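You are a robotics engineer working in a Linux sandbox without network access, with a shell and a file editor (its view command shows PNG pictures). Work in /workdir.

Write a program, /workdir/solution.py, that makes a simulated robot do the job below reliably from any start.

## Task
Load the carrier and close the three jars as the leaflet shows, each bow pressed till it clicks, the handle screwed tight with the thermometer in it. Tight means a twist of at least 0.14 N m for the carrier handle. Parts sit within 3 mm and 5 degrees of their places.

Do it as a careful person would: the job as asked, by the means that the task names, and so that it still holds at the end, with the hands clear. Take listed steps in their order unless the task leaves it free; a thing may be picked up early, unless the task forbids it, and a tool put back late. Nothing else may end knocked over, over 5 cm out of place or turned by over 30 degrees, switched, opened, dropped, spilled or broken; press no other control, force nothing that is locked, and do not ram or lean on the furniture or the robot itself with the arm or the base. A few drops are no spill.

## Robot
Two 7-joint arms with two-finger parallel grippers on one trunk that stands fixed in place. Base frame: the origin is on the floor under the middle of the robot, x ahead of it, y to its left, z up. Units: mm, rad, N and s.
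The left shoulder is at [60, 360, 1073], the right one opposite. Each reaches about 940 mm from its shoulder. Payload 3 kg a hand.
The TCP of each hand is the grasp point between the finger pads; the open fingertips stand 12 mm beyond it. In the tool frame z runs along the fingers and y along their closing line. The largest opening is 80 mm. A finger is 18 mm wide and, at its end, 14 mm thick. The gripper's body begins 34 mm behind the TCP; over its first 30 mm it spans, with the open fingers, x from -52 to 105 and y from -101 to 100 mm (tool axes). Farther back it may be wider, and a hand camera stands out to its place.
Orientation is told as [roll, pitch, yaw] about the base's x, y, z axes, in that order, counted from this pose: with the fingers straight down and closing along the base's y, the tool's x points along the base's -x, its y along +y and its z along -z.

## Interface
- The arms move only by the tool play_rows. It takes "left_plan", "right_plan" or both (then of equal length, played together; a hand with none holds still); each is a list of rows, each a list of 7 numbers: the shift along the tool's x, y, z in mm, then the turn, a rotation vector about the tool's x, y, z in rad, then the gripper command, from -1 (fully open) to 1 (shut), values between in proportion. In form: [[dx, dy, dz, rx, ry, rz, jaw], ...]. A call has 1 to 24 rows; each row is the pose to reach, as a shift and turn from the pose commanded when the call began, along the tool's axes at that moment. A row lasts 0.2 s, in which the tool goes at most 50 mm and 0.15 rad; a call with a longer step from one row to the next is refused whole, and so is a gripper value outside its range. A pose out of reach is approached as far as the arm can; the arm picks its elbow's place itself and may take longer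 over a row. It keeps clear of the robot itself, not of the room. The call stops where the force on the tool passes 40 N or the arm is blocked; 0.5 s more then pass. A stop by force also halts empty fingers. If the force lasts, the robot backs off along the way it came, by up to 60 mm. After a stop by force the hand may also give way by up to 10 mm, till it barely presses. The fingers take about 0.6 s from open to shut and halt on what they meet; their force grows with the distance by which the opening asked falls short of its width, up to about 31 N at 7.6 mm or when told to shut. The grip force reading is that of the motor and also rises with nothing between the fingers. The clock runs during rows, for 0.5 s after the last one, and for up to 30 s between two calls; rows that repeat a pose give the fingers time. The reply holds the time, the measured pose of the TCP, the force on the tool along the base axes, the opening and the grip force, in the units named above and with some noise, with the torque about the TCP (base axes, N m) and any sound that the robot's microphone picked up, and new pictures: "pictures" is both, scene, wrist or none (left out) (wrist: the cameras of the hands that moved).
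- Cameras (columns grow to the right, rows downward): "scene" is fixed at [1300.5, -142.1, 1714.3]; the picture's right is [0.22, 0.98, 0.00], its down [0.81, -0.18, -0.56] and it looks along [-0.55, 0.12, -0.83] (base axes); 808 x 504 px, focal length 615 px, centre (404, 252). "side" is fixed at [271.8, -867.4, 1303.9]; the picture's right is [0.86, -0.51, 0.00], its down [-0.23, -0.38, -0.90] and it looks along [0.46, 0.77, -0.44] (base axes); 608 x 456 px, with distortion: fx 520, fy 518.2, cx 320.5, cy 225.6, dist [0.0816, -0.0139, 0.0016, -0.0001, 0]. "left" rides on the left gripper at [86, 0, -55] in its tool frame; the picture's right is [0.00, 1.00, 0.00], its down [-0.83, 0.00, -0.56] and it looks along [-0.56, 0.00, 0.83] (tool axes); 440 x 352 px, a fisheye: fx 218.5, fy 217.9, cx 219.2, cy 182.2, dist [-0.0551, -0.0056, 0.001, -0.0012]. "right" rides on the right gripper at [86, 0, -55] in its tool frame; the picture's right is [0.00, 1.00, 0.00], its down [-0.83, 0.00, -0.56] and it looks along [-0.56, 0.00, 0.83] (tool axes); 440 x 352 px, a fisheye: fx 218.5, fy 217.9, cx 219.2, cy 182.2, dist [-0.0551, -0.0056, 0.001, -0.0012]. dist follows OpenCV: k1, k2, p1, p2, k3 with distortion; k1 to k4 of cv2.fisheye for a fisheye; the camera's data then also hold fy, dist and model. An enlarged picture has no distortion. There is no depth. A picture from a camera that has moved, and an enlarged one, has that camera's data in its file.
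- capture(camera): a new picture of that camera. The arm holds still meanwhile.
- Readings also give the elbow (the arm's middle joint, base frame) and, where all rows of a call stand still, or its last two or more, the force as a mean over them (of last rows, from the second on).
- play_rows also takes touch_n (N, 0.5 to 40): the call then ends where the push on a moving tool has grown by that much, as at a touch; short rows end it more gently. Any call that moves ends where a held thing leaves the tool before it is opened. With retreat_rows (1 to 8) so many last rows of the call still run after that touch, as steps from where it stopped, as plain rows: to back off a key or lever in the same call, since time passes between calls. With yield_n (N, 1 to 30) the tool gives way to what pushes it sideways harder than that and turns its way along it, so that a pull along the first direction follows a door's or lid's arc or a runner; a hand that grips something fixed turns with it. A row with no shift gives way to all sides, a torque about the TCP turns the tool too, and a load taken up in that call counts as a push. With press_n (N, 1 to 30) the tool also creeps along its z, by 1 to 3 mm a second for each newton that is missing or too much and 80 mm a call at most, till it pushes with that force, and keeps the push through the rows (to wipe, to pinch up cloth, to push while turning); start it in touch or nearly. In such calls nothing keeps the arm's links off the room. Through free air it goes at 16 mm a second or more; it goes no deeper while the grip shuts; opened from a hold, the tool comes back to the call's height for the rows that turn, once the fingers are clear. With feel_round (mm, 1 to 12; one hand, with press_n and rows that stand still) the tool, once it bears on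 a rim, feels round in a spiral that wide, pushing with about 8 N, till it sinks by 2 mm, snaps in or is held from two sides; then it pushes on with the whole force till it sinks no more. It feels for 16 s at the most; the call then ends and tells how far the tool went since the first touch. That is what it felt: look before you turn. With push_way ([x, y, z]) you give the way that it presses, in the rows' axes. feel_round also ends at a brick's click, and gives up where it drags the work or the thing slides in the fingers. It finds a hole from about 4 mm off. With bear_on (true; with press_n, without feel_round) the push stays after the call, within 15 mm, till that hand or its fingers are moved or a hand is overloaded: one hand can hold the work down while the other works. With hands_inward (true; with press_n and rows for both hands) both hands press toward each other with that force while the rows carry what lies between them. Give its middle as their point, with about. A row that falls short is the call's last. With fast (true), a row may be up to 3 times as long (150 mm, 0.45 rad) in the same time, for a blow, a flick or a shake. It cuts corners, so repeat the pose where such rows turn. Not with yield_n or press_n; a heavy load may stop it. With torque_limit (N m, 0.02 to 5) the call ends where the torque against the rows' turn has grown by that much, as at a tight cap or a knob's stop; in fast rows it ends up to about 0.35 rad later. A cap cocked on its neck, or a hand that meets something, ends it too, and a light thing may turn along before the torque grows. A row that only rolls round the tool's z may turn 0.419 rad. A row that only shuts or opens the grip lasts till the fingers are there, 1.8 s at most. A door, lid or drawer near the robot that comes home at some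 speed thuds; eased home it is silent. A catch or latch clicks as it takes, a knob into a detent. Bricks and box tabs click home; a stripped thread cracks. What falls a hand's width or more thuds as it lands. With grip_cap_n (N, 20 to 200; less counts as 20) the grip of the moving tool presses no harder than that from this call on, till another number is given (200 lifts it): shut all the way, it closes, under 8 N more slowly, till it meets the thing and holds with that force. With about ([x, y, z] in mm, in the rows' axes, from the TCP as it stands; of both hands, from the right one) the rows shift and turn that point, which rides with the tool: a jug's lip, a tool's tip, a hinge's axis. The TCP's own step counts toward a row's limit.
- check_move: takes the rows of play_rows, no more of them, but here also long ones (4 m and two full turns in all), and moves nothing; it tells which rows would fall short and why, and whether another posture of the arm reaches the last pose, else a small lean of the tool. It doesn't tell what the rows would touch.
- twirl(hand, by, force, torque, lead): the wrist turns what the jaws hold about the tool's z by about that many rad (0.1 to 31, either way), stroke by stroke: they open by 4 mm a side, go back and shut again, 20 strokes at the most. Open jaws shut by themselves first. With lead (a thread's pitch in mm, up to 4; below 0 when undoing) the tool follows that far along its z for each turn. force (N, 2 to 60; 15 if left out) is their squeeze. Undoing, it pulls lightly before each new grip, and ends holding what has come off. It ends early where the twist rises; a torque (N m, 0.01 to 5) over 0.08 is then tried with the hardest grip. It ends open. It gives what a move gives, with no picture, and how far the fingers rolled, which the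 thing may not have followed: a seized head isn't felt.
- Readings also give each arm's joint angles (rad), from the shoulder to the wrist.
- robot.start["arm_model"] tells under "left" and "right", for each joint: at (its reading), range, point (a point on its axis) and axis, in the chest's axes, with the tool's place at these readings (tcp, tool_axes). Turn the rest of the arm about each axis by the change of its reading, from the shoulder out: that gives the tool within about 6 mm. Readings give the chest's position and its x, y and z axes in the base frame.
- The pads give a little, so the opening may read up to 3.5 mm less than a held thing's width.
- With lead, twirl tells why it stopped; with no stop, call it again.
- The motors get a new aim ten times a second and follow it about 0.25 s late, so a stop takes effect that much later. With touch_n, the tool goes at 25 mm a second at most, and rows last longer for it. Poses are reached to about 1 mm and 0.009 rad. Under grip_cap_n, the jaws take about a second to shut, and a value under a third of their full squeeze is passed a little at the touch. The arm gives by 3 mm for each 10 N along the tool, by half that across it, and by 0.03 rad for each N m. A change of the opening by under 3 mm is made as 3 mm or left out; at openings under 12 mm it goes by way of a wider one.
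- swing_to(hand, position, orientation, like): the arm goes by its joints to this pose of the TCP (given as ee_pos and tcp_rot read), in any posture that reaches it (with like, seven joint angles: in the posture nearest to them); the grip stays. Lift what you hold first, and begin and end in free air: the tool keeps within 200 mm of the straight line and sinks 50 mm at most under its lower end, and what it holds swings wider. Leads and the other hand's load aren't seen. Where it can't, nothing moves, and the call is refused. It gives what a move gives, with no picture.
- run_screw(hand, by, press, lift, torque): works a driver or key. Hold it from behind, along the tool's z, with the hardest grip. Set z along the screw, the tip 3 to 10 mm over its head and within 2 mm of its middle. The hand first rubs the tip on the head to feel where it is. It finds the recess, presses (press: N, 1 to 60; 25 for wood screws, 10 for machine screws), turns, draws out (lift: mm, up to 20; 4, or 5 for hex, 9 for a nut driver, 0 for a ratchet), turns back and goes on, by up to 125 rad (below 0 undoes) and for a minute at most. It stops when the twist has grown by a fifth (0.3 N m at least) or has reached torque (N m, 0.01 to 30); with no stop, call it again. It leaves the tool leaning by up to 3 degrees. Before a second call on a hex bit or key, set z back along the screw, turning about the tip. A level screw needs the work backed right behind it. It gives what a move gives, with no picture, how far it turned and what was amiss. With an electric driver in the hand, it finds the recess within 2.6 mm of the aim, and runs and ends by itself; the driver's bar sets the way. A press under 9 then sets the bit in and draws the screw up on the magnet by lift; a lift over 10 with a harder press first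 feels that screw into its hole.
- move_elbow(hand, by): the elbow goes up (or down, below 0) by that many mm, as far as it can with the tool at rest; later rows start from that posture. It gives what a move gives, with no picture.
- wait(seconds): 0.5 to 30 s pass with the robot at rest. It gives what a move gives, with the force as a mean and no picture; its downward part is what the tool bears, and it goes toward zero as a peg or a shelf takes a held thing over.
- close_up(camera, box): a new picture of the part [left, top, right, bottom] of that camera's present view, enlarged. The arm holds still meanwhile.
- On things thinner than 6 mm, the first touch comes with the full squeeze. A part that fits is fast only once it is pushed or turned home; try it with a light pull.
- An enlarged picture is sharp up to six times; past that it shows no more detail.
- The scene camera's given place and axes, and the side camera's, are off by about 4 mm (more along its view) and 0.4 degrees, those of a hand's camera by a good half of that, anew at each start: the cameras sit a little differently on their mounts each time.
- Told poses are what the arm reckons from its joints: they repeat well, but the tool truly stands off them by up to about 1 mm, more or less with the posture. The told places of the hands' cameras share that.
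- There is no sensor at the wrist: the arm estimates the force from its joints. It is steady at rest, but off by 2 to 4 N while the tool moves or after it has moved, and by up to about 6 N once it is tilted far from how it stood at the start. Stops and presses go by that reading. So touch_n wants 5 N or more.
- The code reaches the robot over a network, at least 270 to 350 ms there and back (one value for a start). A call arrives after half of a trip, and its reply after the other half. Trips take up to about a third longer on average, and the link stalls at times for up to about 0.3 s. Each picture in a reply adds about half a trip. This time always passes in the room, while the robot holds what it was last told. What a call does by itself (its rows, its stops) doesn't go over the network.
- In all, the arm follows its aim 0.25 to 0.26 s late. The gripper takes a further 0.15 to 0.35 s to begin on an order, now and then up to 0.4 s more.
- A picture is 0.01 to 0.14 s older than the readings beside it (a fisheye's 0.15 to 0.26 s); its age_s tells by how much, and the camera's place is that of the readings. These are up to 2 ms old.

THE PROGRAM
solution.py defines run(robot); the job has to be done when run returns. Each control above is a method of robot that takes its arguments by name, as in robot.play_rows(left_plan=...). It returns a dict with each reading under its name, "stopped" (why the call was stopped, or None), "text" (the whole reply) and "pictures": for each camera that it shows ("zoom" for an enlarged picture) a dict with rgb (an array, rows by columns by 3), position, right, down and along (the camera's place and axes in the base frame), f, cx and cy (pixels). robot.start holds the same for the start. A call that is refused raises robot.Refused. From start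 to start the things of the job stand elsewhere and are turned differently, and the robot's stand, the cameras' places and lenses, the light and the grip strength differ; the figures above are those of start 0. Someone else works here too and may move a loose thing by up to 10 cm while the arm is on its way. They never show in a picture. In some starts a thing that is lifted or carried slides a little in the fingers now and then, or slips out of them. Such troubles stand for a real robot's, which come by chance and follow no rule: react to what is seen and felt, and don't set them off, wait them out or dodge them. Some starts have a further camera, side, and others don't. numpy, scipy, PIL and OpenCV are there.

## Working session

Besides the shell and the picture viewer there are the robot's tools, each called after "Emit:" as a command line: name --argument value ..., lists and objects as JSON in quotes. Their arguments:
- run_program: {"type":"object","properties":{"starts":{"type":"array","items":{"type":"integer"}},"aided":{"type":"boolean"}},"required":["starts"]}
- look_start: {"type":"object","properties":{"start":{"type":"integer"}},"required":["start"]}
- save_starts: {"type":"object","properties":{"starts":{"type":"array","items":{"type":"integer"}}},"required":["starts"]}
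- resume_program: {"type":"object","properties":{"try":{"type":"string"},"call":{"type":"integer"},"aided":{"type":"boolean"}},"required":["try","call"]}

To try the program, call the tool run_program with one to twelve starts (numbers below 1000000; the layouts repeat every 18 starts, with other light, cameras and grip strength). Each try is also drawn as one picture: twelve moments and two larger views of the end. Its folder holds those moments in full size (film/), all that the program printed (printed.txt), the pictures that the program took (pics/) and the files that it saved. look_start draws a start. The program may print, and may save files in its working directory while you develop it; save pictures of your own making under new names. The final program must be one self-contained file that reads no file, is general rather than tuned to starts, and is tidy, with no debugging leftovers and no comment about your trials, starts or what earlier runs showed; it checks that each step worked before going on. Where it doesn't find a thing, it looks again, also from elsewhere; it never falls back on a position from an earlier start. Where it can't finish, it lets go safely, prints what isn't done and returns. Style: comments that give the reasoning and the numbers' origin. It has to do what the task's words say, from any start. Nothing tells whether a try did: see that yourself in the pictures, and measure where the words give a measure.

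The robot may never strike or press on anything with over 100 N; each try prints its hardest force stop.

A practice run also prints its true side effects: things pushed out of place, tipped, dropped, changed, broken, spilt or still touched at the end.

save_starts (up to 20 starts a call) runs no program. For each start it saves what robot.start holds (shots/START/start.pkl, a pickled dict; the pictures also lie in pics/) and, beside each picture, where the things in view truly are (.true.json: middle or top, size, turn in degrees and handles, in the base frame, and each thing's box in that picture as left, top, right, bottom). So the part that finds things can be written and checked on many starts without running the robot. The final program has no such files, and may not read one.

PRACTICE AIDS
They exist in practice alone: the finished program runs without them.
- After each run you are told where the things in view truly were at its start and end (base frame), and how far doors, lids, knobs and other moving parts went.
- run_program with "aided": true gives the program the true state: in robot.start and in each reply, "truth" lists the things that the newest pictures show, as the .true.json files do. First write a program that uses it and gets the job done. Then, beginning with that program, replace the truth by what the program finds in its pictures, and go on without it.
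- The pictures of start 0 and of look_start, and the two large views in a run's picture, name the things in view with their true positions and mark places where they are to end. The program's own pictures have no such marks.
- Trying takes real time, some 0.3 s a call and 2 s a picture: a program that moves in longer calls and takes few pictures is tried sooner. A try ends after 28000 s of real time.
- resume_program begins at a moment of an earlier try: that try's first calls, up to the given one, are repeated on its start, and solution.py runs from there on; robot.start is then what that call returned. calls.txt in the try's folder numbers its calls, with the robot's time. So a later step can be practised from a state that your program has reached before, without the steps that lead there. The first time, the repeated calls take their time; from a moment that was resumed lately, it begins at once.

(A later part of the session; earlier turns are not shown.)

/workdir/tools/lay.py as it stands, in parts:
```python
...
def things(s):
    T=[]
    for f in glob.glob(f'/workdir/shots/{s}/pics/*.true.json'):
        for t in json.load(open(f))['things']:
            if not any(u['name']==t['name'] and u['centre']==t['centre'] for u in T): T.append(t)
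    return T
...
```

```bash
cd /workdir; cat src/p3_vision.py
```

```text
# ---------------------------------------------------------------- pictures


class View:
    """An enlarged picture (a plain pinhole one), with its edges."""

    BINS = 12

    def __init__(self, picture, camera):
        self.camera, self.eye = camera, camera.p
        self.f, self.centre = picture["f"], np.array([picture["cx"], picture["cy"]]) - 0.5
        self.rgb = cv2.GaussianBlur(picture["rgb"].astype(np.float32), (0, 0), 1.0)
        self.size = np.array(self.rgb.shape[1::-1])
        # The root evens out the contrast of edges in shadow and in light. The gradient is kept with
        # its angle doubled, so that dark on light counts like light on dark, in any colour.
        tone = np.sqrt(self.rgb + 8)
        gx, gy = (cv2.Sobel(tone, cv2.CV_32F, *way, scale=1 / 8) for way in ((1, 0), (0, 1)))
        self.gradient = np.dstack([(gx * gx - gy * gy).sum(2), (2 * gx * gy).sum(2)])
        # Most pixels show no edge: their gradient is the grain of this camera.
        self.grain = max(np.sqrt(np.median(np.linalg.norm(self.gradient, axis=2))), 0.012)
        self.responses, self.masks = {}, {}

    def project(self, points):
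        v = self.camera.local(points)
        return self.centre + self.f * v[..., :2] / np.maximum(v[..., 2:], 1)

    def inside(self, pixels, border=3):
        return ((pixels > border) & (pixels < self.size - 1 - border)).all(-1)

    def normals(self, points, tangents):
        n = unit(self.project(points + 0.1 * tangents) - self.project(points))
        return np.stack([-n[..., 1], n[..., 0]], -1)

    def scale(self, point):
        """Pixels to the millimetre at that point."""
        return self.f / max(self.camera.local(point)[2], 1)

    def lookup(self, image, pixels, *more):
        u, v = np.moveaxis(np.clip(np.rint(pixels), 0, self.size - 1).astype(int), -1, 0)
        return image[(v, u, *more)]

    def mask(self, colour):
        """Where the picture shows this colour. The table top, the greenest large area in view, is
        the reference, which takes out the camera's cast and exposure."""
        if not self.masks:
            log = np.log(self.rgb + 4)
            tint = np.dstack([log[..., 0] - log[..., 1], log[..., 2] - log[..., 1], log[..., 1]])
            greyness = 2 * tint[..., 0] + tint[..., 1]
            tint -= np.median(tint[greyness < np.percentile(greyness, 5) + 0.12], axis=0)
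            for name, (low, high) in COLOURS.items():
                self.masks[name] = cv2.inRange(tint, low, high)
        return self.masks[colour]

    def response(self, slack):
        """For each direction of edge: how clearly (0 to 1) one lies within `slack` pixels."""
        slack = max(1, round(slack))
        if slack not in self.responses:
            soft = self.gradient / (np.linalg.norm(self.gradient, axis=2, keepdims=True) + (4 * self.grain) ** 2)
            disc = cv2.getStructuringElement(cv2.MORPH_ELLIPSE, (2 * slack + 1,) * 2)
            maps = [np.maximum(soft @ np.float32(level(2 * np.pi * k / self.BINS)[:2]), 0) ** 4
                    for k in range(self.BINS)]
            self.responses[slack] = np.dstack([cv2.GaussianBlur(cv2.dilate(m, disc), (0, 0), slack / 2) for m in maps])
        return self.responses[slack]

    def edges_near(self, pixels, normals, width):
        """Along each normal, the way in pixels to the nearest clear edge that runs across it (or nan)."""
        steps = np.arange(-np.ceil(width) - 1, np.ceil(width) + 1.1, 0.5)
        at = (pixels[:, None] + steps[:, None] * normals[:, None]).astype(np.float32)
        g = cv2.remap(self.gradient, at, None, cv2.INTER_CUBIC)
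        nx, ny = normals.T[:, :, None]
        along = g[..., 0] * (nx * nx - ny * ny) + g[..., 1] * 2 * nx * ny
        e = np.sqrt(np.maximum(along, 0)) / self.grain
        a, b, c = e[:, :-2], e[:, 1:-1], e[:, 2:]
        peak = (b >= a) & (b > c) & (b > 2.5) & (along > 0.75 * np.linalg.norm(g, axis=2))[:, 1:-1]
        # A faint edge gives way to a strong one beside it, a far one to a near one.
        merit = peak * np.sqrt(b) * np.exp(-(steps[1:-1] / width) ** 2)
        i, k = np.arange(len(e)), merit.argmax(1)
        a, b, c = a[i, k], b[i, k], c[i, k]
        offset = steps[k + 1] + 0.25 * (c - a) / np.maximum(2 * b - a - c, 1e-6)
        return np.where(merit[i, k] > 0, offset, np.nan)


def outline(view, shape, pose, screens=()):
    """The points and tangents (base frame) of the shape's edges that the camera can see, given the
    (pose, solid) pairs that may screen it."""
    eye = pose.local(view.eye)
    parts = list(shape.edges)
    for radius, z0, z1 in shape.walls:
        half = np.arccos(min(1.0, radius / max(np.hypot(eye[0], eye[1]), 1e-6)))
        for side in (-half, half):
            foot = radius * level(heading(eye) + side)
            parts.append(line(foot + z0 * UP, foot + z1 * UP))
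    points, tangents = (np.vstack(x) for x in zip(*parts))
    seen = ~blocked(points, eye, [(Pose(), s) for s in shape.opaque], -0.25)
    points, tangents = pose(points[seen]), tangents[seen] @ pose.R.T
    seen = ~blocked(points, view.eye, screens, 1.0)
    return points[seen], tangents[seen]


def rough_scores(view, shape, R, places, slack, screens=(), most=90):
    """How well the shape, turned by R, meets edges within `slack` mm at each of the places."""
    middle = places.mean(0)
    points, tangents = outline(view, shape, Pose(middle, R), screens)
    if len(points) < 8:
        return np.zeros(len(places))
    some = np.linspace(0, len(points) - 1, min(most, len(points))).astype(int)
    points, normals = points[some], view.normals(points[some], tangents[some])
    bins = np.rint(np.arctan2(normals[:, 1], normals[:, 0]) / np.pi * view.BINS).astype(int) % view.BINS
    pixels = view.project(points + (places - middle)[:, None])
    shown = view.inside(pixels)
    found = view.lookup(view.response(slack * view.scale(middle)), pixels, bins) * shown
    return found.sum(1) / np.maximum(shown.sum(1), 0.8 * len(points))


@dataclass
class Fit:
    pose: Pose
    match: float = 0.0      # share of the visible outline that lies on edges of the picture
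    count: int = 0          # points of the outline in view


def refine(view, shape, guess, loose, start, slack, screens=()):
    """Fit the outline to the picture's edges by Gauss-Newton steps with Tukey's weights.
    `loose` tells how far the guess may be off: along (mm) and about (degrees) its own three axes."""
    pose, axes, scale = start, guess.R, view.scale(guess.p)
    prior = 1 / (np.maximum(loose, 1e-3) * np.repeat([1, DEG], 3)) ** 2
    finest = max(1.5, 0.45 * scale)
    for width in np.geomspace(max(slack * scale, finest), finest, 5).tolist() + [finest]:
        points, tangents = outline(view, shape, pose, screens)
        shown = view.inside(view.project(points))
        if shown.sum() < 10:
            return Fit(pose)
        points, normals = points[shown], view.normals(points[shown], tangents[shown])
        offsets = view.edges_near(view.project(points), normals, width)
        good = np.isfinite(offsets)
        v = view.camera.local(points[good])
        n = normals[good]
        pull = np.column_stack([n, -(n * v[:, :2]).sum(1) / v[:, 2]]) * view.f / v[:, 2:] @ view.camera.R.T
        J = np.hstack([pull @ axes, np.cross(points[good] - pose.p, pull) @ axes])
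        off = np.concatenate([(pose.p - guess.p) @ axes, turn_of(pose.R @ guess.R.T) @ axes])
        step = np.zeros(6)
        for _ in range(3):
            # Neighbouring points err alike, so each counts as if it were good to a millimetre only.
            w = np.maximum(1 - ((offsets[good] - J @ step) / (1.5 * width)) ** 2, 0) ** 2 / max(scale, 2) ** 2
            step = np.linalg.solve(J.T * w @ J + np.diag(prior), J.T * w @ offsets[good] - prior * off)
        pose = pose.turned(axes @ step[3:]).moved(axes @ step[:3])
    return Fit(pose, float((np.abs(offsets[good] - J @ step) < 0.7 * finest).sum() / len(points)), len(points))


def track(view, shape, guess, loose, screens=()):
    """Find the shape near the guess: first on grids that reach twice `loose` and get finer, which
    keeps the fit from locking on a neighbouring edge, then by refine."""
    lever = np.abs(np.vstack([points for points, _ in shape.edges]) - shape.middle).max() * DEG
    unit_mm = np.repeat([1, lever], 3)
    reach, best = 2 * np.array(loose, float) * unit_mm, guess
    while True:
        step = max(1.0, reach[:3].max() / 6, reach[3:].max() / 3.5)
        counts = (reach / step + 0.4).astype(int)
        ticks = [np.arange(-n, n + 1) * step / k for n, k in zip(counts, unit_mm)]
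        shifts, tries = grid(*ticks[:3]) @ guess.R.T, []
        for angles in grid(*ticks[3:]):
            R = best.R @ turn(angles * DEG)
            places = best(shape.middle) - R @ shape.middle + shifts
            scores = rough_scores(view, shape, R, places, 0.6 * step, screens)
            tries.append((scores.max(), Pose(places[scores.argmax()], R)))
        best = max(tries, key=lambda t: t[0])[1]
        if step == 1.0:
            return refine(view, shape, guess, loose, best, 1.2, screens)
        reach = np.minimum(reach, [1.7 * step] * 3 + [step] * 3)


def search(view, shape):
    """All fits of the shape, lying anywhere in a wide picture, whose colours are right."""
    lying = LYING[shape]
    step = lying.step
    near = np.ones((2 * round(step * 0.8) + 1,) * 2, np.uint8)
    masks = {colour: cv2.dilate(view.mask(colour), near) for colour, _ in lying.marks}

    def with_colour(pivots, colour, offset):
        pixels = view.project(pivots + offset)
        return pivots[view.inside(pixels) & (view.lookup(masks[colour], pixels) > 0)]

    # The shape turns about its first mark. Flanks and slants depend on the line of sight, so the
    # places are tried in tiles of 120 mm.
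    colour, pivot = lying.marks[0]
    pivots = with_colour(grid(np.arange(*WORK_X, step), np.arange(*WORK_Y, step), [TABLE + lying.height]), colour, 0)
    tiles = (pivots[:, :2] // 120) @ (1, 100)
    tries = []
    for tile in np.unique(tiles):
        for R in lying.turns:
            some = pivots[tiles == tile]
            for colour, point in lying.marks[1:]:
                some = with_colour(some, colour, R @ np.subtract(point, pivot))
            if len(some):
                places = some - R @ pivot
                scores = rough_scores(view, shape, R, places, 0.7 * step)
                tries += [(scores[i], Pose(places[i], R)) for i in np.argsort(-scores)[:60] if scores[i] > 0.45]
    tried, fits = [], []
    for _, pose in sorted(tries, key=lambda t: -t[0]):
        if len(tried) < 10 and all(apart(pose(shape.middle), other) > 3 * step for other in tried):
            tried.append(pose(shape.middle))
            fits.append(refine(view, shape, pose, lying.loose, pose, step))
    return fits
```

```bash
cd /workdir; cat tools/vis.py; cat tools/lay.py; cat dev/base0.py
```

```text
import sys,json,glob,os
_src=''.join(open(f).read() for f in sorted(glob.glob('/workdir/src/p[1-4]_*.py')))
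exec(compile(_src,'src','exec'))
def load(n,fix=None):
    k=json.load(open(n+'.json')); k['rgb']=cv2.imread(n+'.png')[:,:,::-1].copy()
    R=np.stack([k['right'],k['down'],k['along']],1); U,_,V=np.linalg.svd(R)
    cam=Pose(k['position'],U@V)
    if fix is not None: cam=cam@fix
    v=View(k,cam); v.k=k; v.name=n; return v
def draw(v,items,S=2,screens=()):
    im=cv2.resize(v.k['rgb'][:,:,::-1],None,fx=S,fy=S,interpolation=cv2.INTER_CUBIC).copy()
    for sh,pose in items:
        P,T=outline(v,sh,pose,screens)
        for p in (v.project(P)+.5)*S-.5:
            if abs(p).max()<5000: cv2.circle(im,(int(p[0]*8),int(p[1]*8)),7,(255,0,0),-1,cv2.LINE_AA,3)
    return im
def sheet(ims,cols,out='/tmp/m.png'):
    while len(ims)%cols: ims=ims+[ims[0]*0]
    cv2.imwrite(out,np.vstack([np.hstack(ims[i:i+cols]) for i in range(0,len(ims),cols)]))
def rz(deg): return turn(UP*deg*DEG)
np.set_printoptions(precision=2,suppress=True,linewidth=170)
def grid(*ticks): return np.stack(np.meshgrid(*ticks,indexing='ij'),-1).reshape(-1,len(ticks))
def find3(v,sh,g,loose,r=6,dz=5,step=1.,screens=()):
    G=grid(np.arange(-r,r+.1,step),np.arange(-r,r+.1,step),np.arange(-dz,dz+.1,step))+g.p
    sc=rough_scores(v,sh,g.R,G,step*.7,screens); return refine(v,sh,g,loose,Pose(G[sc.argmax()],g.R),step*1.2,screens)
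def resp(v,P,T,cap=12):
    uv=v.project(P); n=v.normals(P,T); ok=v.inside(uv)
    g=cv2.remap(v.gradient,uv[None].astype(np.float32),None,cv2.INTER_LINEAR)[0]
    a=g[:,0]*(n[:,0]**2-n[:,1]**2)+g[:,1]*2*n[:,0]*n[:,1]
    e=np.sign(a)*np.sqrt(np.abs(a))/v.grain
    return np.sign(e)*np.log1p(np.abs(e)/3)*ok
def peaks(S,axes,n=12,size=5):
    from scipy.ndimage import maximum_filter
    idx=np.argwhere(S==maximum_filter(S,size)); idx=idx[np.argsort(-S[tuple(idx.T)])][:n]
    return [(*[round(float(a[i]),2) for a,i in zip(axes,k)],round(float(S[tuple(k)]),2)) for k in idx]
def hough(fits,rs,zs,n=12):
    S=np.zeros((len(rs),len(zs))); a=np.linspace(0,2*np.pi,60,endpoint=False); U=np.stack([np.cos(a),np.sin(a),0*a],1); Tn=np.stack([-U[:,1],U[:,0],0*a],1)
    for v,pose in fits:
        for i,r in enumerate(rs):
            P=(r*U[None]+zs[:,None,None]*UP).reshape(-1,3); T=np.tile(Tn,(len(zs),1))
            S[i]+=resp(v,pose(P),T@pose.R.T).reshape(len(zs),-1).mean(1)/len(fits)
    return S,peaks(S,(rs,zs),n)
def cross_m(v): return np.array([[0,-v[2],v[1]],[v[2],0,-v[0]],[-v[1],v[0],0]])
def calib(obs,zs=.5):
    A=[];b=[]
    def add(row,val,s): A.append(np.atleast_2d(row)/s); b.append(np.atleast_1d(val)/s)
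    for cam,pose in obs:
        v=cam.local(pose.p)
        add(np.hstack([-cam.R,cam.R@cross_m(v),np.eye(3)]),pose.p,.4)
        add(np.hstack([np.zeros((2,3)),-cam.R[:2],np.zeros((2,3))]),shortest_turn(UP,pose.R[:,2])[:2],.2*DEG)
    add(np.eye(9)[:3],np.zeros(3),3); add(np.eye(9)[3:6],np.zeros(3),.25*DEG); add(np.eye(9)[8],740,zs)
    A=np.vstack(A);b=np.concatenate(b); x=np.linalg.lstsq(A,b,rcond=None)[0]
    return Pose(x[:3],turn(x[3:6])),x[6:],(A@x-b)[:5*len(obs)].reshape(-1,5)*[.4,.4,.4,.2,.2]
def fixes(d,verbose=False):
    C=[t for t in json.load(open(d+'/all.json')) if t['name']=='jar carrier'][0]; out={}
    for h in ('left','right'):
        obs=[]
        for f in sorted(glob.glob(d+f'/car_{h[0]}*.png')):
            v=load(f[:-4]); g=Pose([*C['centre'][:2],740],rz(C['yaw']))
            F=find3(v,CARRIER,g,[10,10,10,2,2,3],7,7); obs.append((v.camera,F.pose))
            if verbose>1: print('   %.2f'%F.match,F.pose.p-g.p,turn_of(F.pose.R@g.R.T)/DEG)
        fx,P,res=calib(obs); out[h]=fx
        if verbose:
            f2,P2,res2=calib(obs,50); f3,P3,_=calib(obs[0:3:2])
            print(d[-6:],h,fx.p,turn_of(fx.R)/DEG,'P',P-g.p,'rms',np.sqrt((res**2).mean(0)),'| free z',P2-g.p,'| two views',f3.p-fx.p)
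    return out
def profile(v,pose,r,z0,z1,k=12):
    e=pose.local(v.eye); side=level(heading(e)+np.pi/2)
    rr,zz=np.meshgrid(np.arange(-r,r,1/k),np.arange(z1,z0,-1/k))
    uv=v.project(pose(rr[...,None]*side+zz[...,None]*UP)).astype(np.float32)
    im=cv2.remap(v.k['rgb'][:,:,::-1].copy(),uv,None,cv2.INTER_CUBIC)
    for a in range(-int(r)//5*5,int(r),5):
        for b in range(int(z0)//5*5,int(z1)+1,5): cv2.circle(im,(int((a+r)*k),int((z1-b)*k)),2 if a%10==0 and b%10==0 else 1,(255,0,0) if a else (0,0,255),-1)
    for b in range(int(z0)//10*10,int(z1)+1,10): cv2.putText(im,str(b),(2,int((z1-b)*k)+4),0,.45,(0,255,255))
    return im
def ortho(v,pose,hx,hy,k=3,g=10):
    xx,yy=np.meshgrid(np.arange(-hx,hx,1/k),np.arange(hy,-hy,-1/k))
    uv=v.project(pose(np.stack([xx,yy,0*xx],-1))).astype(np.float32)
    im=cv2.remap(v.k['rgb'][:,:,::-1].copy(),uv,None,cv2.INTER_CUBIC)
    for a in range(-int(hx)//g*g,int(hx),g):
        for b in range(-int(hy)//g*g,int(hy),g): cv2.circle(im,(int((a+hx)*k),int((hy-b)*k)),2 if a%(5*g)==0 and b%(5*g)==0 else 1,(255,0,0) if a or b else (0,0,255),-1)
    return im
import pickle
def FXload(): return {s:{h:Pose(*f) for h,f in d.items()} for s,d in pickle.load(open('/tmp/fx.pkl','rb')).items()}
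def truth_pose(t):
    n=t['name'].split()[-1]; c=np.array(t['centre'],float); c0=np.array([c[0],c[1],t['foot_top_z'][0]])
    d=level((t['yaw']-90)*DEG)*np.sin(t['tilt']*DEG)+UP*np.cos(t['tilt']*DEG)
    if n=='bow':
        if t['tilt']<45: return BOW,Pose(c+4.7*UP,rz(t['yaw']))
        return BOW,Pose(c+4.7*d,np.column_stack([np.cross(UP,d),UP,d]))
    if n in('handle','thermometer'):
        return {'handle':HANDLE,'thermometer':THERMOMETER}[n],Pose(c-d*t['size'][2]/2,turn(shortest_turn(UP,d)))
    sh={'carrier':CARRIER,'apricots':JAR,'ring':RING,'lid':LID,'board':BOARD}.get(n)
    return sh,Pose(c0,rz(t['yaw']))
import json,glob,numpy as np
def things(s):
    T=[]
    for f in glob.glob(f'/workdir/shots/{s}/pics/*.true.json'):
        for t in json.load(open(f))['things']:
            if not any(u['name']==t['name'] and u['centre']==t['centre'] for u in T): T.append(t)
    return T
if __name__=='__main__':
    SH={'L':np.array([60,360.]),'R':np.array([60,-360.])}
    for s in range(18):
        T=things(s); out=[]
        c=[t for t in T if t['name']=='jar carrier'][0]
        for n,k in (('small jar','J'),('glass lid','L'),('spring','B'),('rubber','R'),('carrier handle','H'),('dial','T')):
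            out.append(k+':'+','.join('%d%s'%min((np.linalg.norm(np.array(t['centre'][:2])-SH[h]),h) for h in SH) for t in T if t['name'].startswith(n)))
        lf=[t for t in T if 'leaf' in t['name']]
        print(s,c['centre'][:2],' '.join(out),[(t['centre'],t['size'],t['yaw'],t['tilt']) for t in lf],set(t['name'] for t in T)-{'jar carrier','small jar of apricots','rubber ring','glass lid','dial thermometer','spring bow','carrier handle','draining board','leaflet'})
import numpy as np, cv2, json, pickle
from scipy.spatial.transform import Rotation as Rot
R0=np.diag([-1.,1.,-1.])
def rpy2R(r): return Rot.from_euler('xyz',r).as_matrix()@R0
def R2rpy(R): return Rot.from_matrix(R@R0).as_euler('xyz')
def Rz(a): return Rot.from_rotvec([0,0,a]).as_matrix()
def Ry(a): return Rot.from_rotvec([0,a,0]).as_matrix()
def Rx(a): return Rot.from_rotvec([a,0,0]).as_matrix()
def tool(yaw=0,pitch=0,roll=0): return Rz(yaw)@Ry(pitch)@Rx(roll)@R0
D=np.pi/180
LOG=open('log.txt','w')
def log(*a):
    print(*a,file=LOG,flush=True)
CAM_P=np.array([86.,0,-55]); CAM_A=np.array([-0.5636,0,0.8261])
class Bot:
    def __init__(s,robot):
        s.r=robot; s.last=dict(robot.start); s.truth={}
        s.jaw={h:1-2*min(80,s.last[h+'_gripper_width'])/80 for h in('left','right')}
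        s.n=0
    def call(s,name,**kw):
        r=getattr(s.r,name)(**kw); s.n+=1
        s.last.update(r)
        if name not in('close_up','capture'):
            log(s.n,name,{k:(v if 'plan' not in k else (len(v),np.round(v[-1],2).tolist())) for k,v in kw.items()})
            log('    ',r['text'].replace('\n',' | '))
        return r
    def pose(s,h): return np.array(s.last[h+'_ee_pos'],float),rpy2R(s.last[h+'_tcp_rot'])
    def rows(s,h,p,R,step=45,turn=.14,jaw=None,hold=0):
        p0,Rc=s.pose(h)
        if R is None:R=Rc
        d=Rc.T@(np.asarray(p,float)-p0); w=Rot.from_matrix(Rc.T@R).as_rotvec()
        n=max(1,int(np.ceil(max(np.linalg.norm(d)/step,np.linalg.norm(w)/turn))))
        j=s.jaw[h] if jaw is None else jaw
        return [[*(d*k/n),*(w*k/n),j] for k in range(1,n+1)]
    def go(s,h,p,R=None,step=45,turn=.14,w=None,**kw):
        if w is not None: s.jaw[h]=1-2*w/80
        while True:
            rows=s.rows(h,p,R,step,turn)
            r=s.call('play_rows',**{h+'_plan':[[float(v) for v in x] for x in rows[:24]]},**kw)
            if len(rows)<=24 or r['stopped']: return r
    def rel(s,h,d,step=45,**kw):
        p,R=s.pose(h); return s.go(h,p+np.asarray(d,float),R,step=step,**kw)
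    def grip(s,h,w,n=3,**kw):
        s.jaw[h]=float(np.clip(1-2*w/80,-1,1))
        return s.call('play_rows',**{h+'_plan':[[0,0,0,0,0,0,s.jaw[h]]]*n},**kw)
    def save(s,pic,name):
        cv2.imwrite(name+'.png',pic['rgb'][:,:,::-1])
        json.dump({k:(v.tolist() if hasattr(v,'tolist') else v) for k,v in pic.items() if k!='rgb'},open(name+'.json','w'))
    def cam(s,h):
        p,R=s.pose(h); a=R@CAM_A; r=R@np.array([0,1.,0]); d=np.cross(a,r)
        return p+R@CAM_P,r,d,a
    def px(s,c,P):
        k=s.cams[c] if hasattr(s,'cams') else None
    def zoom(s,h,P,rad,name):
        P=np.asarray(P,float)
        if h in('left','right'):
            c,r,d,a=s.cam(h); v=P-c; x,y,z=v@r,v@d,v@a
            th=np.arctan2(np.hypot(x,y),z); td=th*(1-.0551*th**2-.0056*th**4); q=max(np.hypot(x,y),1e-9)
            u,w=219.2+218.5*td*x/q,182.2+217.9*td*y/q; m=218.5*rad/np.linalg.norm(v); W,H=440,352
        else:
            k=s.cams[h]; v=P-k['position']; x,y,z=v@k['right'],v@k['down'],v@k['along']
            u,w=k['cx']+k['f']*x/z,k['cy']+k['f']*y/z; m=k['f']*rad/z; H,W=k['shape']
        box=[max(0,u-m),max(0,w-m),min(W,u+m),min(H,w+m)]
        rr=s.call('close_up',camera=h,box=[int(round(b)) for b in box])
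        pic=rr['pictures']['zoom']; s.save(pic,name); log(name,box,rr['text']); return pic
    def look(s,h,P,R,dist):
        # put the camera's axis on P
        p=np.asarray(P,float)-R@CAM_A*dist-R@CAM_P
        return s.go(h,p,R)
def things(r,name): return [t for t in r['truth'] if t['name']==name] if isinstance(r['truth'],list) else r['truth']
def short(r,h):
    return f"t={r['time']} p={r[h+'_ee_pos']} rot={r[h+'_tcp_rot']} F={r[h+'_wrist_force']} T={r[h+'_torque']} w={r[h+'_gripper_width']} g={r[h+'_grip_force']} stop={r['stopped']} "+' | '.join(l for l in r['text'].split('\n') if not l.startswith(('left_','right_','time','chest','left joints','right joints')))
def _call(s,name,**kw):
    r=getattr(s.r,name)(**kw); s.n+=1
    s.last.update(r)
    for c,p in r.get('pictures',{}).items():
        if c in('scene','side'): s.cams[c]=dict(p,shape=p['rgb'].shape[:2])
    if name not in('close_up','capture'):
        hs=[h for h in('left','right') if h+'_plan' in kw or kw.get('hand')==h] or ['left','right']
        log(s.n,name,{k:(v if 'plan' not in k else (len(v),np.round(v[-1],2).tolist())) for k,v in kw.items()})
        for h in hs: log('    ',short(r,h))
    return r
Bot.call=_call
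def _init(s,robot):
    s.r=robot; s.last=dict(robot.start)
    s.jaw={h:float(np.clip(1-2*min(80,s.last[h+'_gripper_width'])/80,-1,1)) for h in('left','right')}
    s.n=0; s.cams={c:dict(p,shape=p['rgb'].shape[:2]) for c,p in robot.start.get('pictures',{}).items() if c in('scene','side')}
Bot.__init__=_init
def _fine(s,h,p,R=None,tol=.3,**kw):
    r=s.go(h,p,R,**kw)
    return r
Bot.fine=_fine
def _tr(s,name,near,cam='scene'):
    r=s.call('capture',camera=cam)
    if cam in s.cams or cam=='scene': s.cams[cam]=dict(r['pictures'][cam],shape=r['pictures'][cam]['rgb'].shape[:2])
    L=[t for t in r['truth'] if name in t['name']]
    if not L: log('TRUTH none',name); return None
    t=min(L,key=lambda t:np.linalg.norm(np.array(t['centre'][:2])-near[:2])); log('TRUTH',t); return t
Bot.tr=_tr
def _fine(s,h,p,R,tol=.3,n=4,**kw):
    r=s.go(h,p,R,**kw)
    for i in range(n):
        q,Q=s.pose(h)
        if r['stopped'] or (np.linalg.norm(q-p)<tol and Rot.from_matrix(Q.T@R).magnitude()<.005): break
        r=s.go(h,p,R)
    return r
Bot.fine=_fine
def axes(x=None,y=None,z=None):
    if x is None: x=np.cross(y,z)
    if y is None: y=np.cross(z,x)
    return np.stack([x,y,z],1).astype(float)
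def uv(a): return np.array([np.cos(a),np.sin(a),0])
import time
SH={'left':np.array([60,360,1073.]),'right':np.array([60,-360,1073.])}
def split(h,p,R):
    z=R[:,2]; ax=np.cross([0,0,-1.],z); n=np.linalg.norm(ax); t=ax/n*np.arctan2(n,-z[2]) if n>1e-9 else np.zeros(3)
    Y=Rot.from_rotvec(-t).as_matrix()@R@R0; yaw=np.arctan2(Y[1,0],Y[0,0])
    mid=np.arctan2(p[1]-SH[h][1],p[0]-SH[h][0])+(45*D if h=='right' else -45*D)
    return t,mid+(yaw-mid+np.pi)%(2*np.pi)-np.pi
def join(t,yaw): return Rot.from_rotvec(t).as_matrix()@Rz(yaw)@R0
def _cmd(s,h):
    if not hasattr(s,'c'): s.c={}
    if h not in s.c: s.c[h]=s.pose(h)
    return s.c[h]
Bot.cmd=_cmd
def _go(s,h,p,R=None,step=45,turn=.14,w=None,**kw):
    if w is not None: s.jaw[h]=1-2*w/80
    p=np.asarray(p,float); p0,Ra=s.cmd(h)
    if R is None: R=Ra
    t0,y0=split(h,p0,Ra); t1,y1=split(h,p,R)
    n=max(1,int(np.ceil(max(np.linalg.norm(p-p0)/step,(abs(y1-y0)+np.linalg.norm(t1-t0))/turn))))
    way=[(p0+(p-p0)*k/n,join(t0+(t1-t0)*k/n,y0+(y1-y0)*k/n)) for k in range(1,n+1)]
    while way:
        part,way=way[:20],way[20:]; pc,Rc=s.cmd(h)
        rows=[[float(v) for v in (*(Rc.T@(q-pc)),*Rot.from_matrix(Rc.T@Q).as_rotvec(),s.jaw[h])] for q,Q in part]
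        r=s.call('play_rows',**{h+'_plan':rows},**kw)
        if r['stopped'] or 'out of reach' in r['text'] or 'press_n' in kw: s.c[h]=s.pose(h); return r
        s.c[h]=part[-1]
    return r
Bot.go=_go
Bot.fine=lambda s,h,p,R,**kw: s.go(h,p,R,**kw)
def _rel(s,h,d,step=45,**kw):
    p,R=s.cmd(h); return s.go(h,p+np.asarray(d,float),R,step=step,**kw)
Bot.rel=_rel
def _init2(s,robot):
    _init(s,robot)
    if 'scene' not in s.cams: s.call('capture',camera='scene')
Bot.__init__=_init2
```

```bash
cd /workdir; cat dev/e13.py; cat /tmp/t12.py; cat /tmp/t9.py; cat dev/e12.py | head -80
```

```text
def reach(h,p,R,margin=12):
    z=R[:,2]; F=p-207*z; v=SH[h]-F; u=v-z*(v@z); u/=np.linalg.norm(u)
    if np.linalg.norm(F+88*u-SH[h])>719-margin: return False
    a=np.arctan2(np.cross(u,R[:,0])@-z,u@R[:,0]); a=a if h=='right' else -a
    a=(a-45*D+np.pi)%(2*np.pi)-np.pi
    return abs(a)<150*D
def run(robot):
    b=Bot(robot); L,R='left','right'; rng=np.random.default_rng(int(b.last['left_ee_pos'][0]*10))
    ALL={}
    def snap(h,pts,name):
        c,r,d,a=b.cam(h); v=np.asarray(pts,float)-c; x,y,z=v@r,v@d,v@a
        th=np.arctan2(np.hypot(x,y),z); td=th*(1-.0551*th**2-.0056*th**4); q=np.maximum(np.hypot(x,y),1e-9)
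        u,w=219.2+218.5*td*x/q,182.2+217.9*td*y/q
        cu,cw=(u.min()+u.max())/2,(w.min()+w.max())/2; m=max(np.ptp(u),np.ptp(w))/2
        box=[max(0,cu-m),max(0,cw-m),min(440,cu+m),min(352,cw+m)]
        rr=b.call('close_up',camera=h,box=[int(round(t)) for t in box]); pic=dict(rr['pictures']['zoom'])
        p,Q=b.pose(h); pic.update(hand=h,tcp=p,R=Q,truth=rr.get('truth'),box=[float(t) for t in box],width=b.last[h+'_gripper_width']); b.save(pic,name)
        for t in rr.get('truth') or []: ALL[t['name'],tuple(t['centre'])]=t
    def ball(P,r): return [np.array(P)+r*np.array(v) for v in np.vstack([np.eye(3),-np.eye(3)])]
    for h,s in((L,1),(R,-1)):
        Q=Ry(-24*D)@Rz(np.pi)@R0
        for i,(x,y) in enumerate(((650,150),(850,150),(850,450),(650,450))):
            c=np.array([x,s*y,1150.]); b.go(h,c-Q@CAM_P,Q)
            rr=b.call('close_up',camera=h,box=[119,42,319,242]); pic=dict(rr['pictures']['zoom'])
            p,Qm=b.pose(h); pic.update(hand=h,tcp=p,R=Qm,truth=rr.get('truth'),width=80); b.save(pic,f'sur_{h[0]}{i}')
            for t in rr.get('truth') or []: ALL[t['name'],tuple(t['centre'])]=t
        b.go(h,[480,s*420,1010],tool(-s*90*D))
    json.dump(list(ALL.values()),open('all.json','w'))
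    T=list(ALL.values()); C=[t for t in T if t['name']=='jar carrier'][0]
    def view(h,P,rad,dist,name,yaws,tilt0=0):
        P=np.array(P,float); az=np.arctan2(*(P-SH[h])[1::-1])
        for tilt in range(tilt0,50,10):
            for yaw in yaws:
                Q=Rz(az)@Ry(-tilt*D)@Rz(yaw*D)@R0; p=P-Q@CAM_A*dist-Q@CAM_P
                low=min((p+Q@v)[2] for v in np.array([[105,0,-36],[0,54,12],[0,-54,12],[0,101,-34],[0,-101,-34],[-52,0,-34]]))
                if reach(h,p,Q) and low>826 and p[0]<860:
                    c,_=b.cmd(h); b.go(h,[c[0],c[1],max(c[2],900)]); b.go(h,[p[0],p[1],max(p[2],900)],Q); r=b.go(h,p,Q)
                    snap(h,ball(P,rad),name); return
        print('no view',name)
    for h,s in((L,1),(R,-1)):
        for i,(yw,tl) in enumerate((([0],0),([-s*90],0),([-s*180],0),([-s*180],30))):
            view(h,C['centre'],100,210,f'car_{h[0]}{i}',yw,tl)
        for i,t in enumerate(T):
            n=t['name'].split()[-1]; P=np.array(t['centre'],float)
            if n in('carrier','board','leaflet'): continue
            if min(SH,key=lambda k:np.linalg.norm((P-SH[k])[:2]))!=h: continue
            if n=='apricots': n='jar'; P[2]=795
            rad={'handle':80,'thermometer':62}.get(n,48)
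            view(h,P,rad,200 if n!='jar' else 180,f'{n}_{i}',list(rng.permutation(np.arange(-180,180,30))))
        c,_=b.cmd(h); b.go(h,[c[0],c[1],950]); b.go(h,[480,s*420,1010],tool(-s*45*D))
exec(open('/workdir/tools/vis.py').read())
import time
FX=FXload()
for s in range(4):
    d=f'/workdir/runs/016_start{s}'; T=[truth_pose(t) for t in json.load(open(d+'/all.json'))]
    V=[load(f[:-4]) for f in sorted(glob.glob(d+'/sur_*.png'))]
    for sh in LYING:
        t0=time.time(); tp={}; fp=[]
        for v in V:
            for F in search(v,sh):
                c=F.pose(sh.middle); e=[(np.linalg.norm(c-g(sh.middle))+(0 if sh in(CARRIER,JAR,LID,RING) else 30*np.linalg.norm(F.pose.R[:,2]-g.R[:,2])),i) for i,(q,g) in enumerate(T) if q is sh]
                if min(e)[0]<14: tp.setdefault(min(e)[1],[]).append((round(F.match,2),round(float(min(e)[0]))))
                else: fp.append((round(F.match,2),np.round(c[:2]).astype(int).tolist(),round(min(e)[0])))
        print(s,sh.name,'%.1fs'%(time.time()-t0),[max(x) for x in tp.values()],'FP',sorted(fp)[::-1][:3])
exec(open('/workdir/tools/vis.py').read())
FX=FXload(); ims={}; R={}
for s in range(4):
    d=f'/workdir/runs/016_start{s}'; T=json.load(open(d+'/all.json'))
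    for f in sorted(glob.glob(d+'/*_*.png')):
        n,i=os.path.basename(f)[:-4].split('_')
        if n in('car','sur'): continue
        k=json.load(open(f[:-4]+'.json')); v=load(f[:-4],FX[s][k['hand']]); sh,g=truth_pose(T[int(i)])
        F=find3(v,sh,g,[10,10,5,3,3,5],4,1,1.)
        R.setdefault(n,[]).append([F.match,*(F.pose.p-g.p),*(turn_of(F.pose.R@g.R.T)/DEG)]); ims.setdefault(n,[]).append(draw(v,[(sh,F.pose)],1))
for n,r in R.items(): r=np.array(r); print(n,len(r),'min',r[:,0].min().round(2),'mean',r.mean(0),'sd',r.std(0))
sheet([im for n in ims for im in ims[n][::len(ims[n])//2][:2]],4)
def run(robot):
    b=Bot(robot); h='right'
    def show(tag):
        p,R=b.pose(h); c,C=b.cmd(h)
        print(tag,'cmd',np.round(c-P0,2),'got',np.round(p-P0,2),'err',np.round(p-c,2),'rot',np.round(Rot.from_matrix(R@C.T).as_rotvec()*1000,0),file=OUT,flush=True)
    OUT=open('servo.txt','w')
    for P0,yaw in ((np.array([700,-50,900.]),20),(np.array([640,60,900.]),120)):
        R=tool(yaw*D)
        b.go(h,P0+[0,0,60],R); show('arrive'); b.go(h,P0,R); show('down')
        b.call('wait',seconds=2); show('wait')
        for ax in range(3):
            for d in (.4,.4,.4,.4,-.4,-.4,-.4,-.4):
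                v=np.zeros(3); v[ax]=d; b.rel(h,v); show(f'step{ax}')
        # correction with a hop
        for T in ([0,0,0],[.7,-.5,0],[-.6,.9,0]):
            T=P0+np.array(T)
            for i in range(3):
                p,_=b.pose(h); c,C=b.cmd(h); d=C.T@(T-p); up=C.T@np.array([0,0,4.])
                rows=[[*(d+up),0,0,0,b.jaw[h]],[*(d+up),0,0,0,b.jaw[h]],[*d,0,0,0,b.jaw[h]]]
                b.call('play_rows',**{h+'_plan':[[float(v) for v in r] for r in rows]}); b.c[h]=(c+T-p,C); show(f'hop {T-P0}')
        for T in ([0,0,0],[.7,-.5,0],[-.6,.9,0]):
            T=P0+np.array(T)
            for i in range(3):
                p,_=b.pose(h); c,C=b.cmd(h); d=C.T@(T-p); up=C.T@np.array([-3,3,4.])
                rows=[[*(d+up),0,0,0,b.jaw[h]],[*(d+up),0,0,0,b.jaw[h]],[*d,0,0,0,b.jaw[h]]]
                b.call('play_rows',**{h+'_plan':[[float(v) for v in r] for r in rows]}); b.c[h]=(c+T-p,C); show(f'slant {T-P0}')
```

```bash
cd /workdir; python3 tools/lay.py; ls runs; python3 -c "
import sys; sys.path.insert(0,'tools')
from lay import *
for t in things(0): print(t)
"
```

```text
0 [787.0, -53.0] J:731L,537L,759L L:595L,836L,575L B:639L,645L,733L R:613R,701R,790R H:822R T:707R [] set()
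1 [777.0, 34.0] J:539L,790L,858L L:619L,734L,634L B:513L,653L,743L R:590R,680R,771R H:597R T:835R [] set()
2 [739.0, -105.0] J:573R,607L,778L L:598L,784L,668L B:616R,590L,724L R:571R,660R,750R H:814R T:778R [] set()
3 [746.0, 38.0] J:624L,890L,780L L:577L,684L,739L B:682L,580L,581L R:592R,678R,765R H:779R T:593R [] set()
4 [776.0, 34.0] J:628L,751L,633L L:621L,571L,708L B:725L,507L,747L R:602R,685R,769R H:665R T:701R [] set()
5 [763.0, 49.0] J:642L,551L,735L L:623L,561L,826L B:532L,688L,763L R:640R,726R,814R H:540R T:712R [] set()
6 [752.0, -140.0] J:744L,601L,852L L:573R,866L,576L B:738L,666L,600L R:617R,707R,797R H:564R T:657R [] set()
7 [781.0, 24.0] J:567L,665L,766L L:540L,565L,656L B:742L,729L,827L R:649R,733R,818R H:722R T:537R [] set()
8 [750.0, 57.0] J:564L,646L,798L L:541L,784L,863L B:554L,767L,660L R:632R,717R,803R H:855R T:707R [] set()
9 [787.0, -167.0] J:583L,863L,799L L:590R,702L,688L B:645R,693L,590L R:616R,706R,796R H:598R T:801R [] set()
10 [772.0, 41.0] J:613R,632L,750L L:532L,652L,793L B:537L,670L,531L R:652R,731R,811R H:520R T:791R [] set()
11 [750.0, 0.0] J:598R,607L,741L L:620L,704L,850L B:547L,585L,648L R:592R,680R,768R H:734R T:814R [] set()
12 [774.0, -49.0] J:608L,723L,867L L:569R,877L,595L B:584L,814L,561L R:606R,696R,785R H:780R T:511R [] set()
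13 [759.0, 43.0] J:570L,712L,801L L:580L,859L,767L B:549L,534L,681L R:619R,704R,790R H:550R T:664R [] set()
14 [628.0, -94.0] J:534L,804L,635L L:663L,823R,804L B:523L,644L,731L R:587R,675R,763R H:619R T:553R [] set()
15 [795.0, -73.0] J:642R,580R,621L L:618L,716L,538L B:742L,732L,841L R:548R,637R,726R H:674R T:539R [] set()
16 [800.0, -69.0] J:670L,627R,570L L:813L,689L,751L B:524L,732L,827L R:589R,678R,767R H:750R T:750R [] set()
17 [789.0, -76.0] J:667L,657L,831L L:615R,670L,792L B:750L,664L,516L R:593R,681R,769R H:595R T:871R [] set()
002_start2
003_start0
004_start14
005_start14
006_start14
007_start14
008_start14
009_start14
010_start14
011_start14
012_start3
013_start3
014_start3
015_start0
015_start1
016_start0
016_start1
016_start2
016_start3
{'name': 'jar carrier', 'centre': [787.0, -53.0, 751.0], 'size': [184.0, 184.0, 23.0], 'yaw': -88.0, 'tilt': 0, 'foot_top_z': [740.0, 763.0], 'box': [287, 242, 373, 287]}
{'name': 'small jar of apricots', 'centre': [745.0, 103.0, 778.0], 'size': [58.0, 58.0, 76.0], 'yaw': 71.0, 'tilt': 0, 'foot_top_z': [740.0, 816.0], 'box': [266, 207, 292, 245]}
{'name': 'rubber ring', 'centre': [663.0, -249.0, 758.0], 'size': [58.0, 58.0, 3.0], 'yaw': -91.0, 'tilt': 0, 'foot_top_z': [757.0, 760.0], 'box': [314, 312, 347, 335]}
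{'name': 'glass lid', 'centre': [589.0, 86.0, 746.0], 'size': [57.0, 57.0, 13.0], 'yaw': 49.0, 'tilt': 0, 'foot_top_z': [740.0, 753.0], 'box': [205, 249, 233, 267]}
{'name': 'small jar of apricots', 'centre': [593.0, 432.0, 778.0], 'size': [58.0, 58.0, 76.0], 'yaw': 124.0, 'tilt': 0, 'foot_top_z': [740.0, 816.0], 'box': [158, 175, 184, 208]}
{'name': 'rubber ring', 'centre': [753.0, -251.0, 758.0], 'size': [58.0, 58.0, 3.0], 'yaw': -91.0, 'tilt': 0, 'foot_top_z': [757.0, 760.0], 'box': [357, 298, 389, 318]}
{'name': 'glass lid', 'centre': [858.0, 108.0, 746.0], 'size': [57.0, 57.0, 13.0], 'yaw': 125.0, 'tilt': 0, 'foot_top_z': [740.0, 753.0], 'box': [309, 218, 332, 233]}
{'name': 'small jar of apricots', 'centre': [812.0, 251.0, 778.0], 'size': [58.0, 58.0, 76.0], 'yaw': 21.0, 'tilt': 0, 'foot_top_z': [740.0, 816.0], 'box': [265, 181, 288, 214]}
{'name': 'rubber ring', 'centre': [843.0, -252.0, 758.0], 'size': [58.0, 58.0, 3.0], 'yaw': -91.0, 'tilt': 0, 'foot_top_z': [757.0, 760.0], 'box': [397, 285, 428, 304]}
{'name': 'glass lid', 'centre': [633.0, 305.0, 746.0], 'size': [57.0, 57.0, 13.0], 'yaw': -27.0, 'tilt': 0, 'foot_top_z': [740.0, 753.0], 'box': [192, 210, 215, 224]}
{'name': 'dial thermometer', 'centre': [767.0, -327.0, 769.0], 'size': [42.0, 42.0, 83.0], 'yaw': 1.0, 'tilt': 90, 'foot_top_z': [748.0, 790.0], 'box': [391, 311, 433, 348]}
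{'name': 'spring bow', 'centre': [682.0, 213.0, 746.0], 'size': [64.0, 12.0, 39.0], 'yaw': -99.0, 'tilt': 90, 'foot_top_z': [740.0, 752.0], 'box': [228, 217, 248, 234]}
{'name': 'spring bow', 'centre': [701.0, 436.0, 746.0], 'size': [64.0, 12.0, 39.0], 'yaw': 176.0, 'tilt': 90, 'foot_top_z': [740.0, 752.0], 'box': [199, 190, 224, 201]}
{'name': 'spring bow', 'centre': [793.0, 384.0, 746.0], 'size': [64.0, 12.0, 39.0], 'yaw': -134.0, 'tilt': 90, 'foot_top_z': [740.0, 752.0], 'box': [242, 188, 260, 201]}
{'name': 'carrier handle', 'centre': [875.0, -471.0, 754.0], 'size': [32.0, 30.0, 130.0], 'yaw': -85.0, 'tilt': 88, 'foot_top_z': [736.0, 771.0], 'box': [485, 336, 553, 385]}
{'name': 'draining board', 'centre': [753.0, -306.0, 765.0], 'size': [220.0, 280.0, 50.0], 'yaw': -91.0, 'tilt': 0, 'foot_top_z': [740.0, 790.0], 'box': [290, 279, 500, 406]}
```

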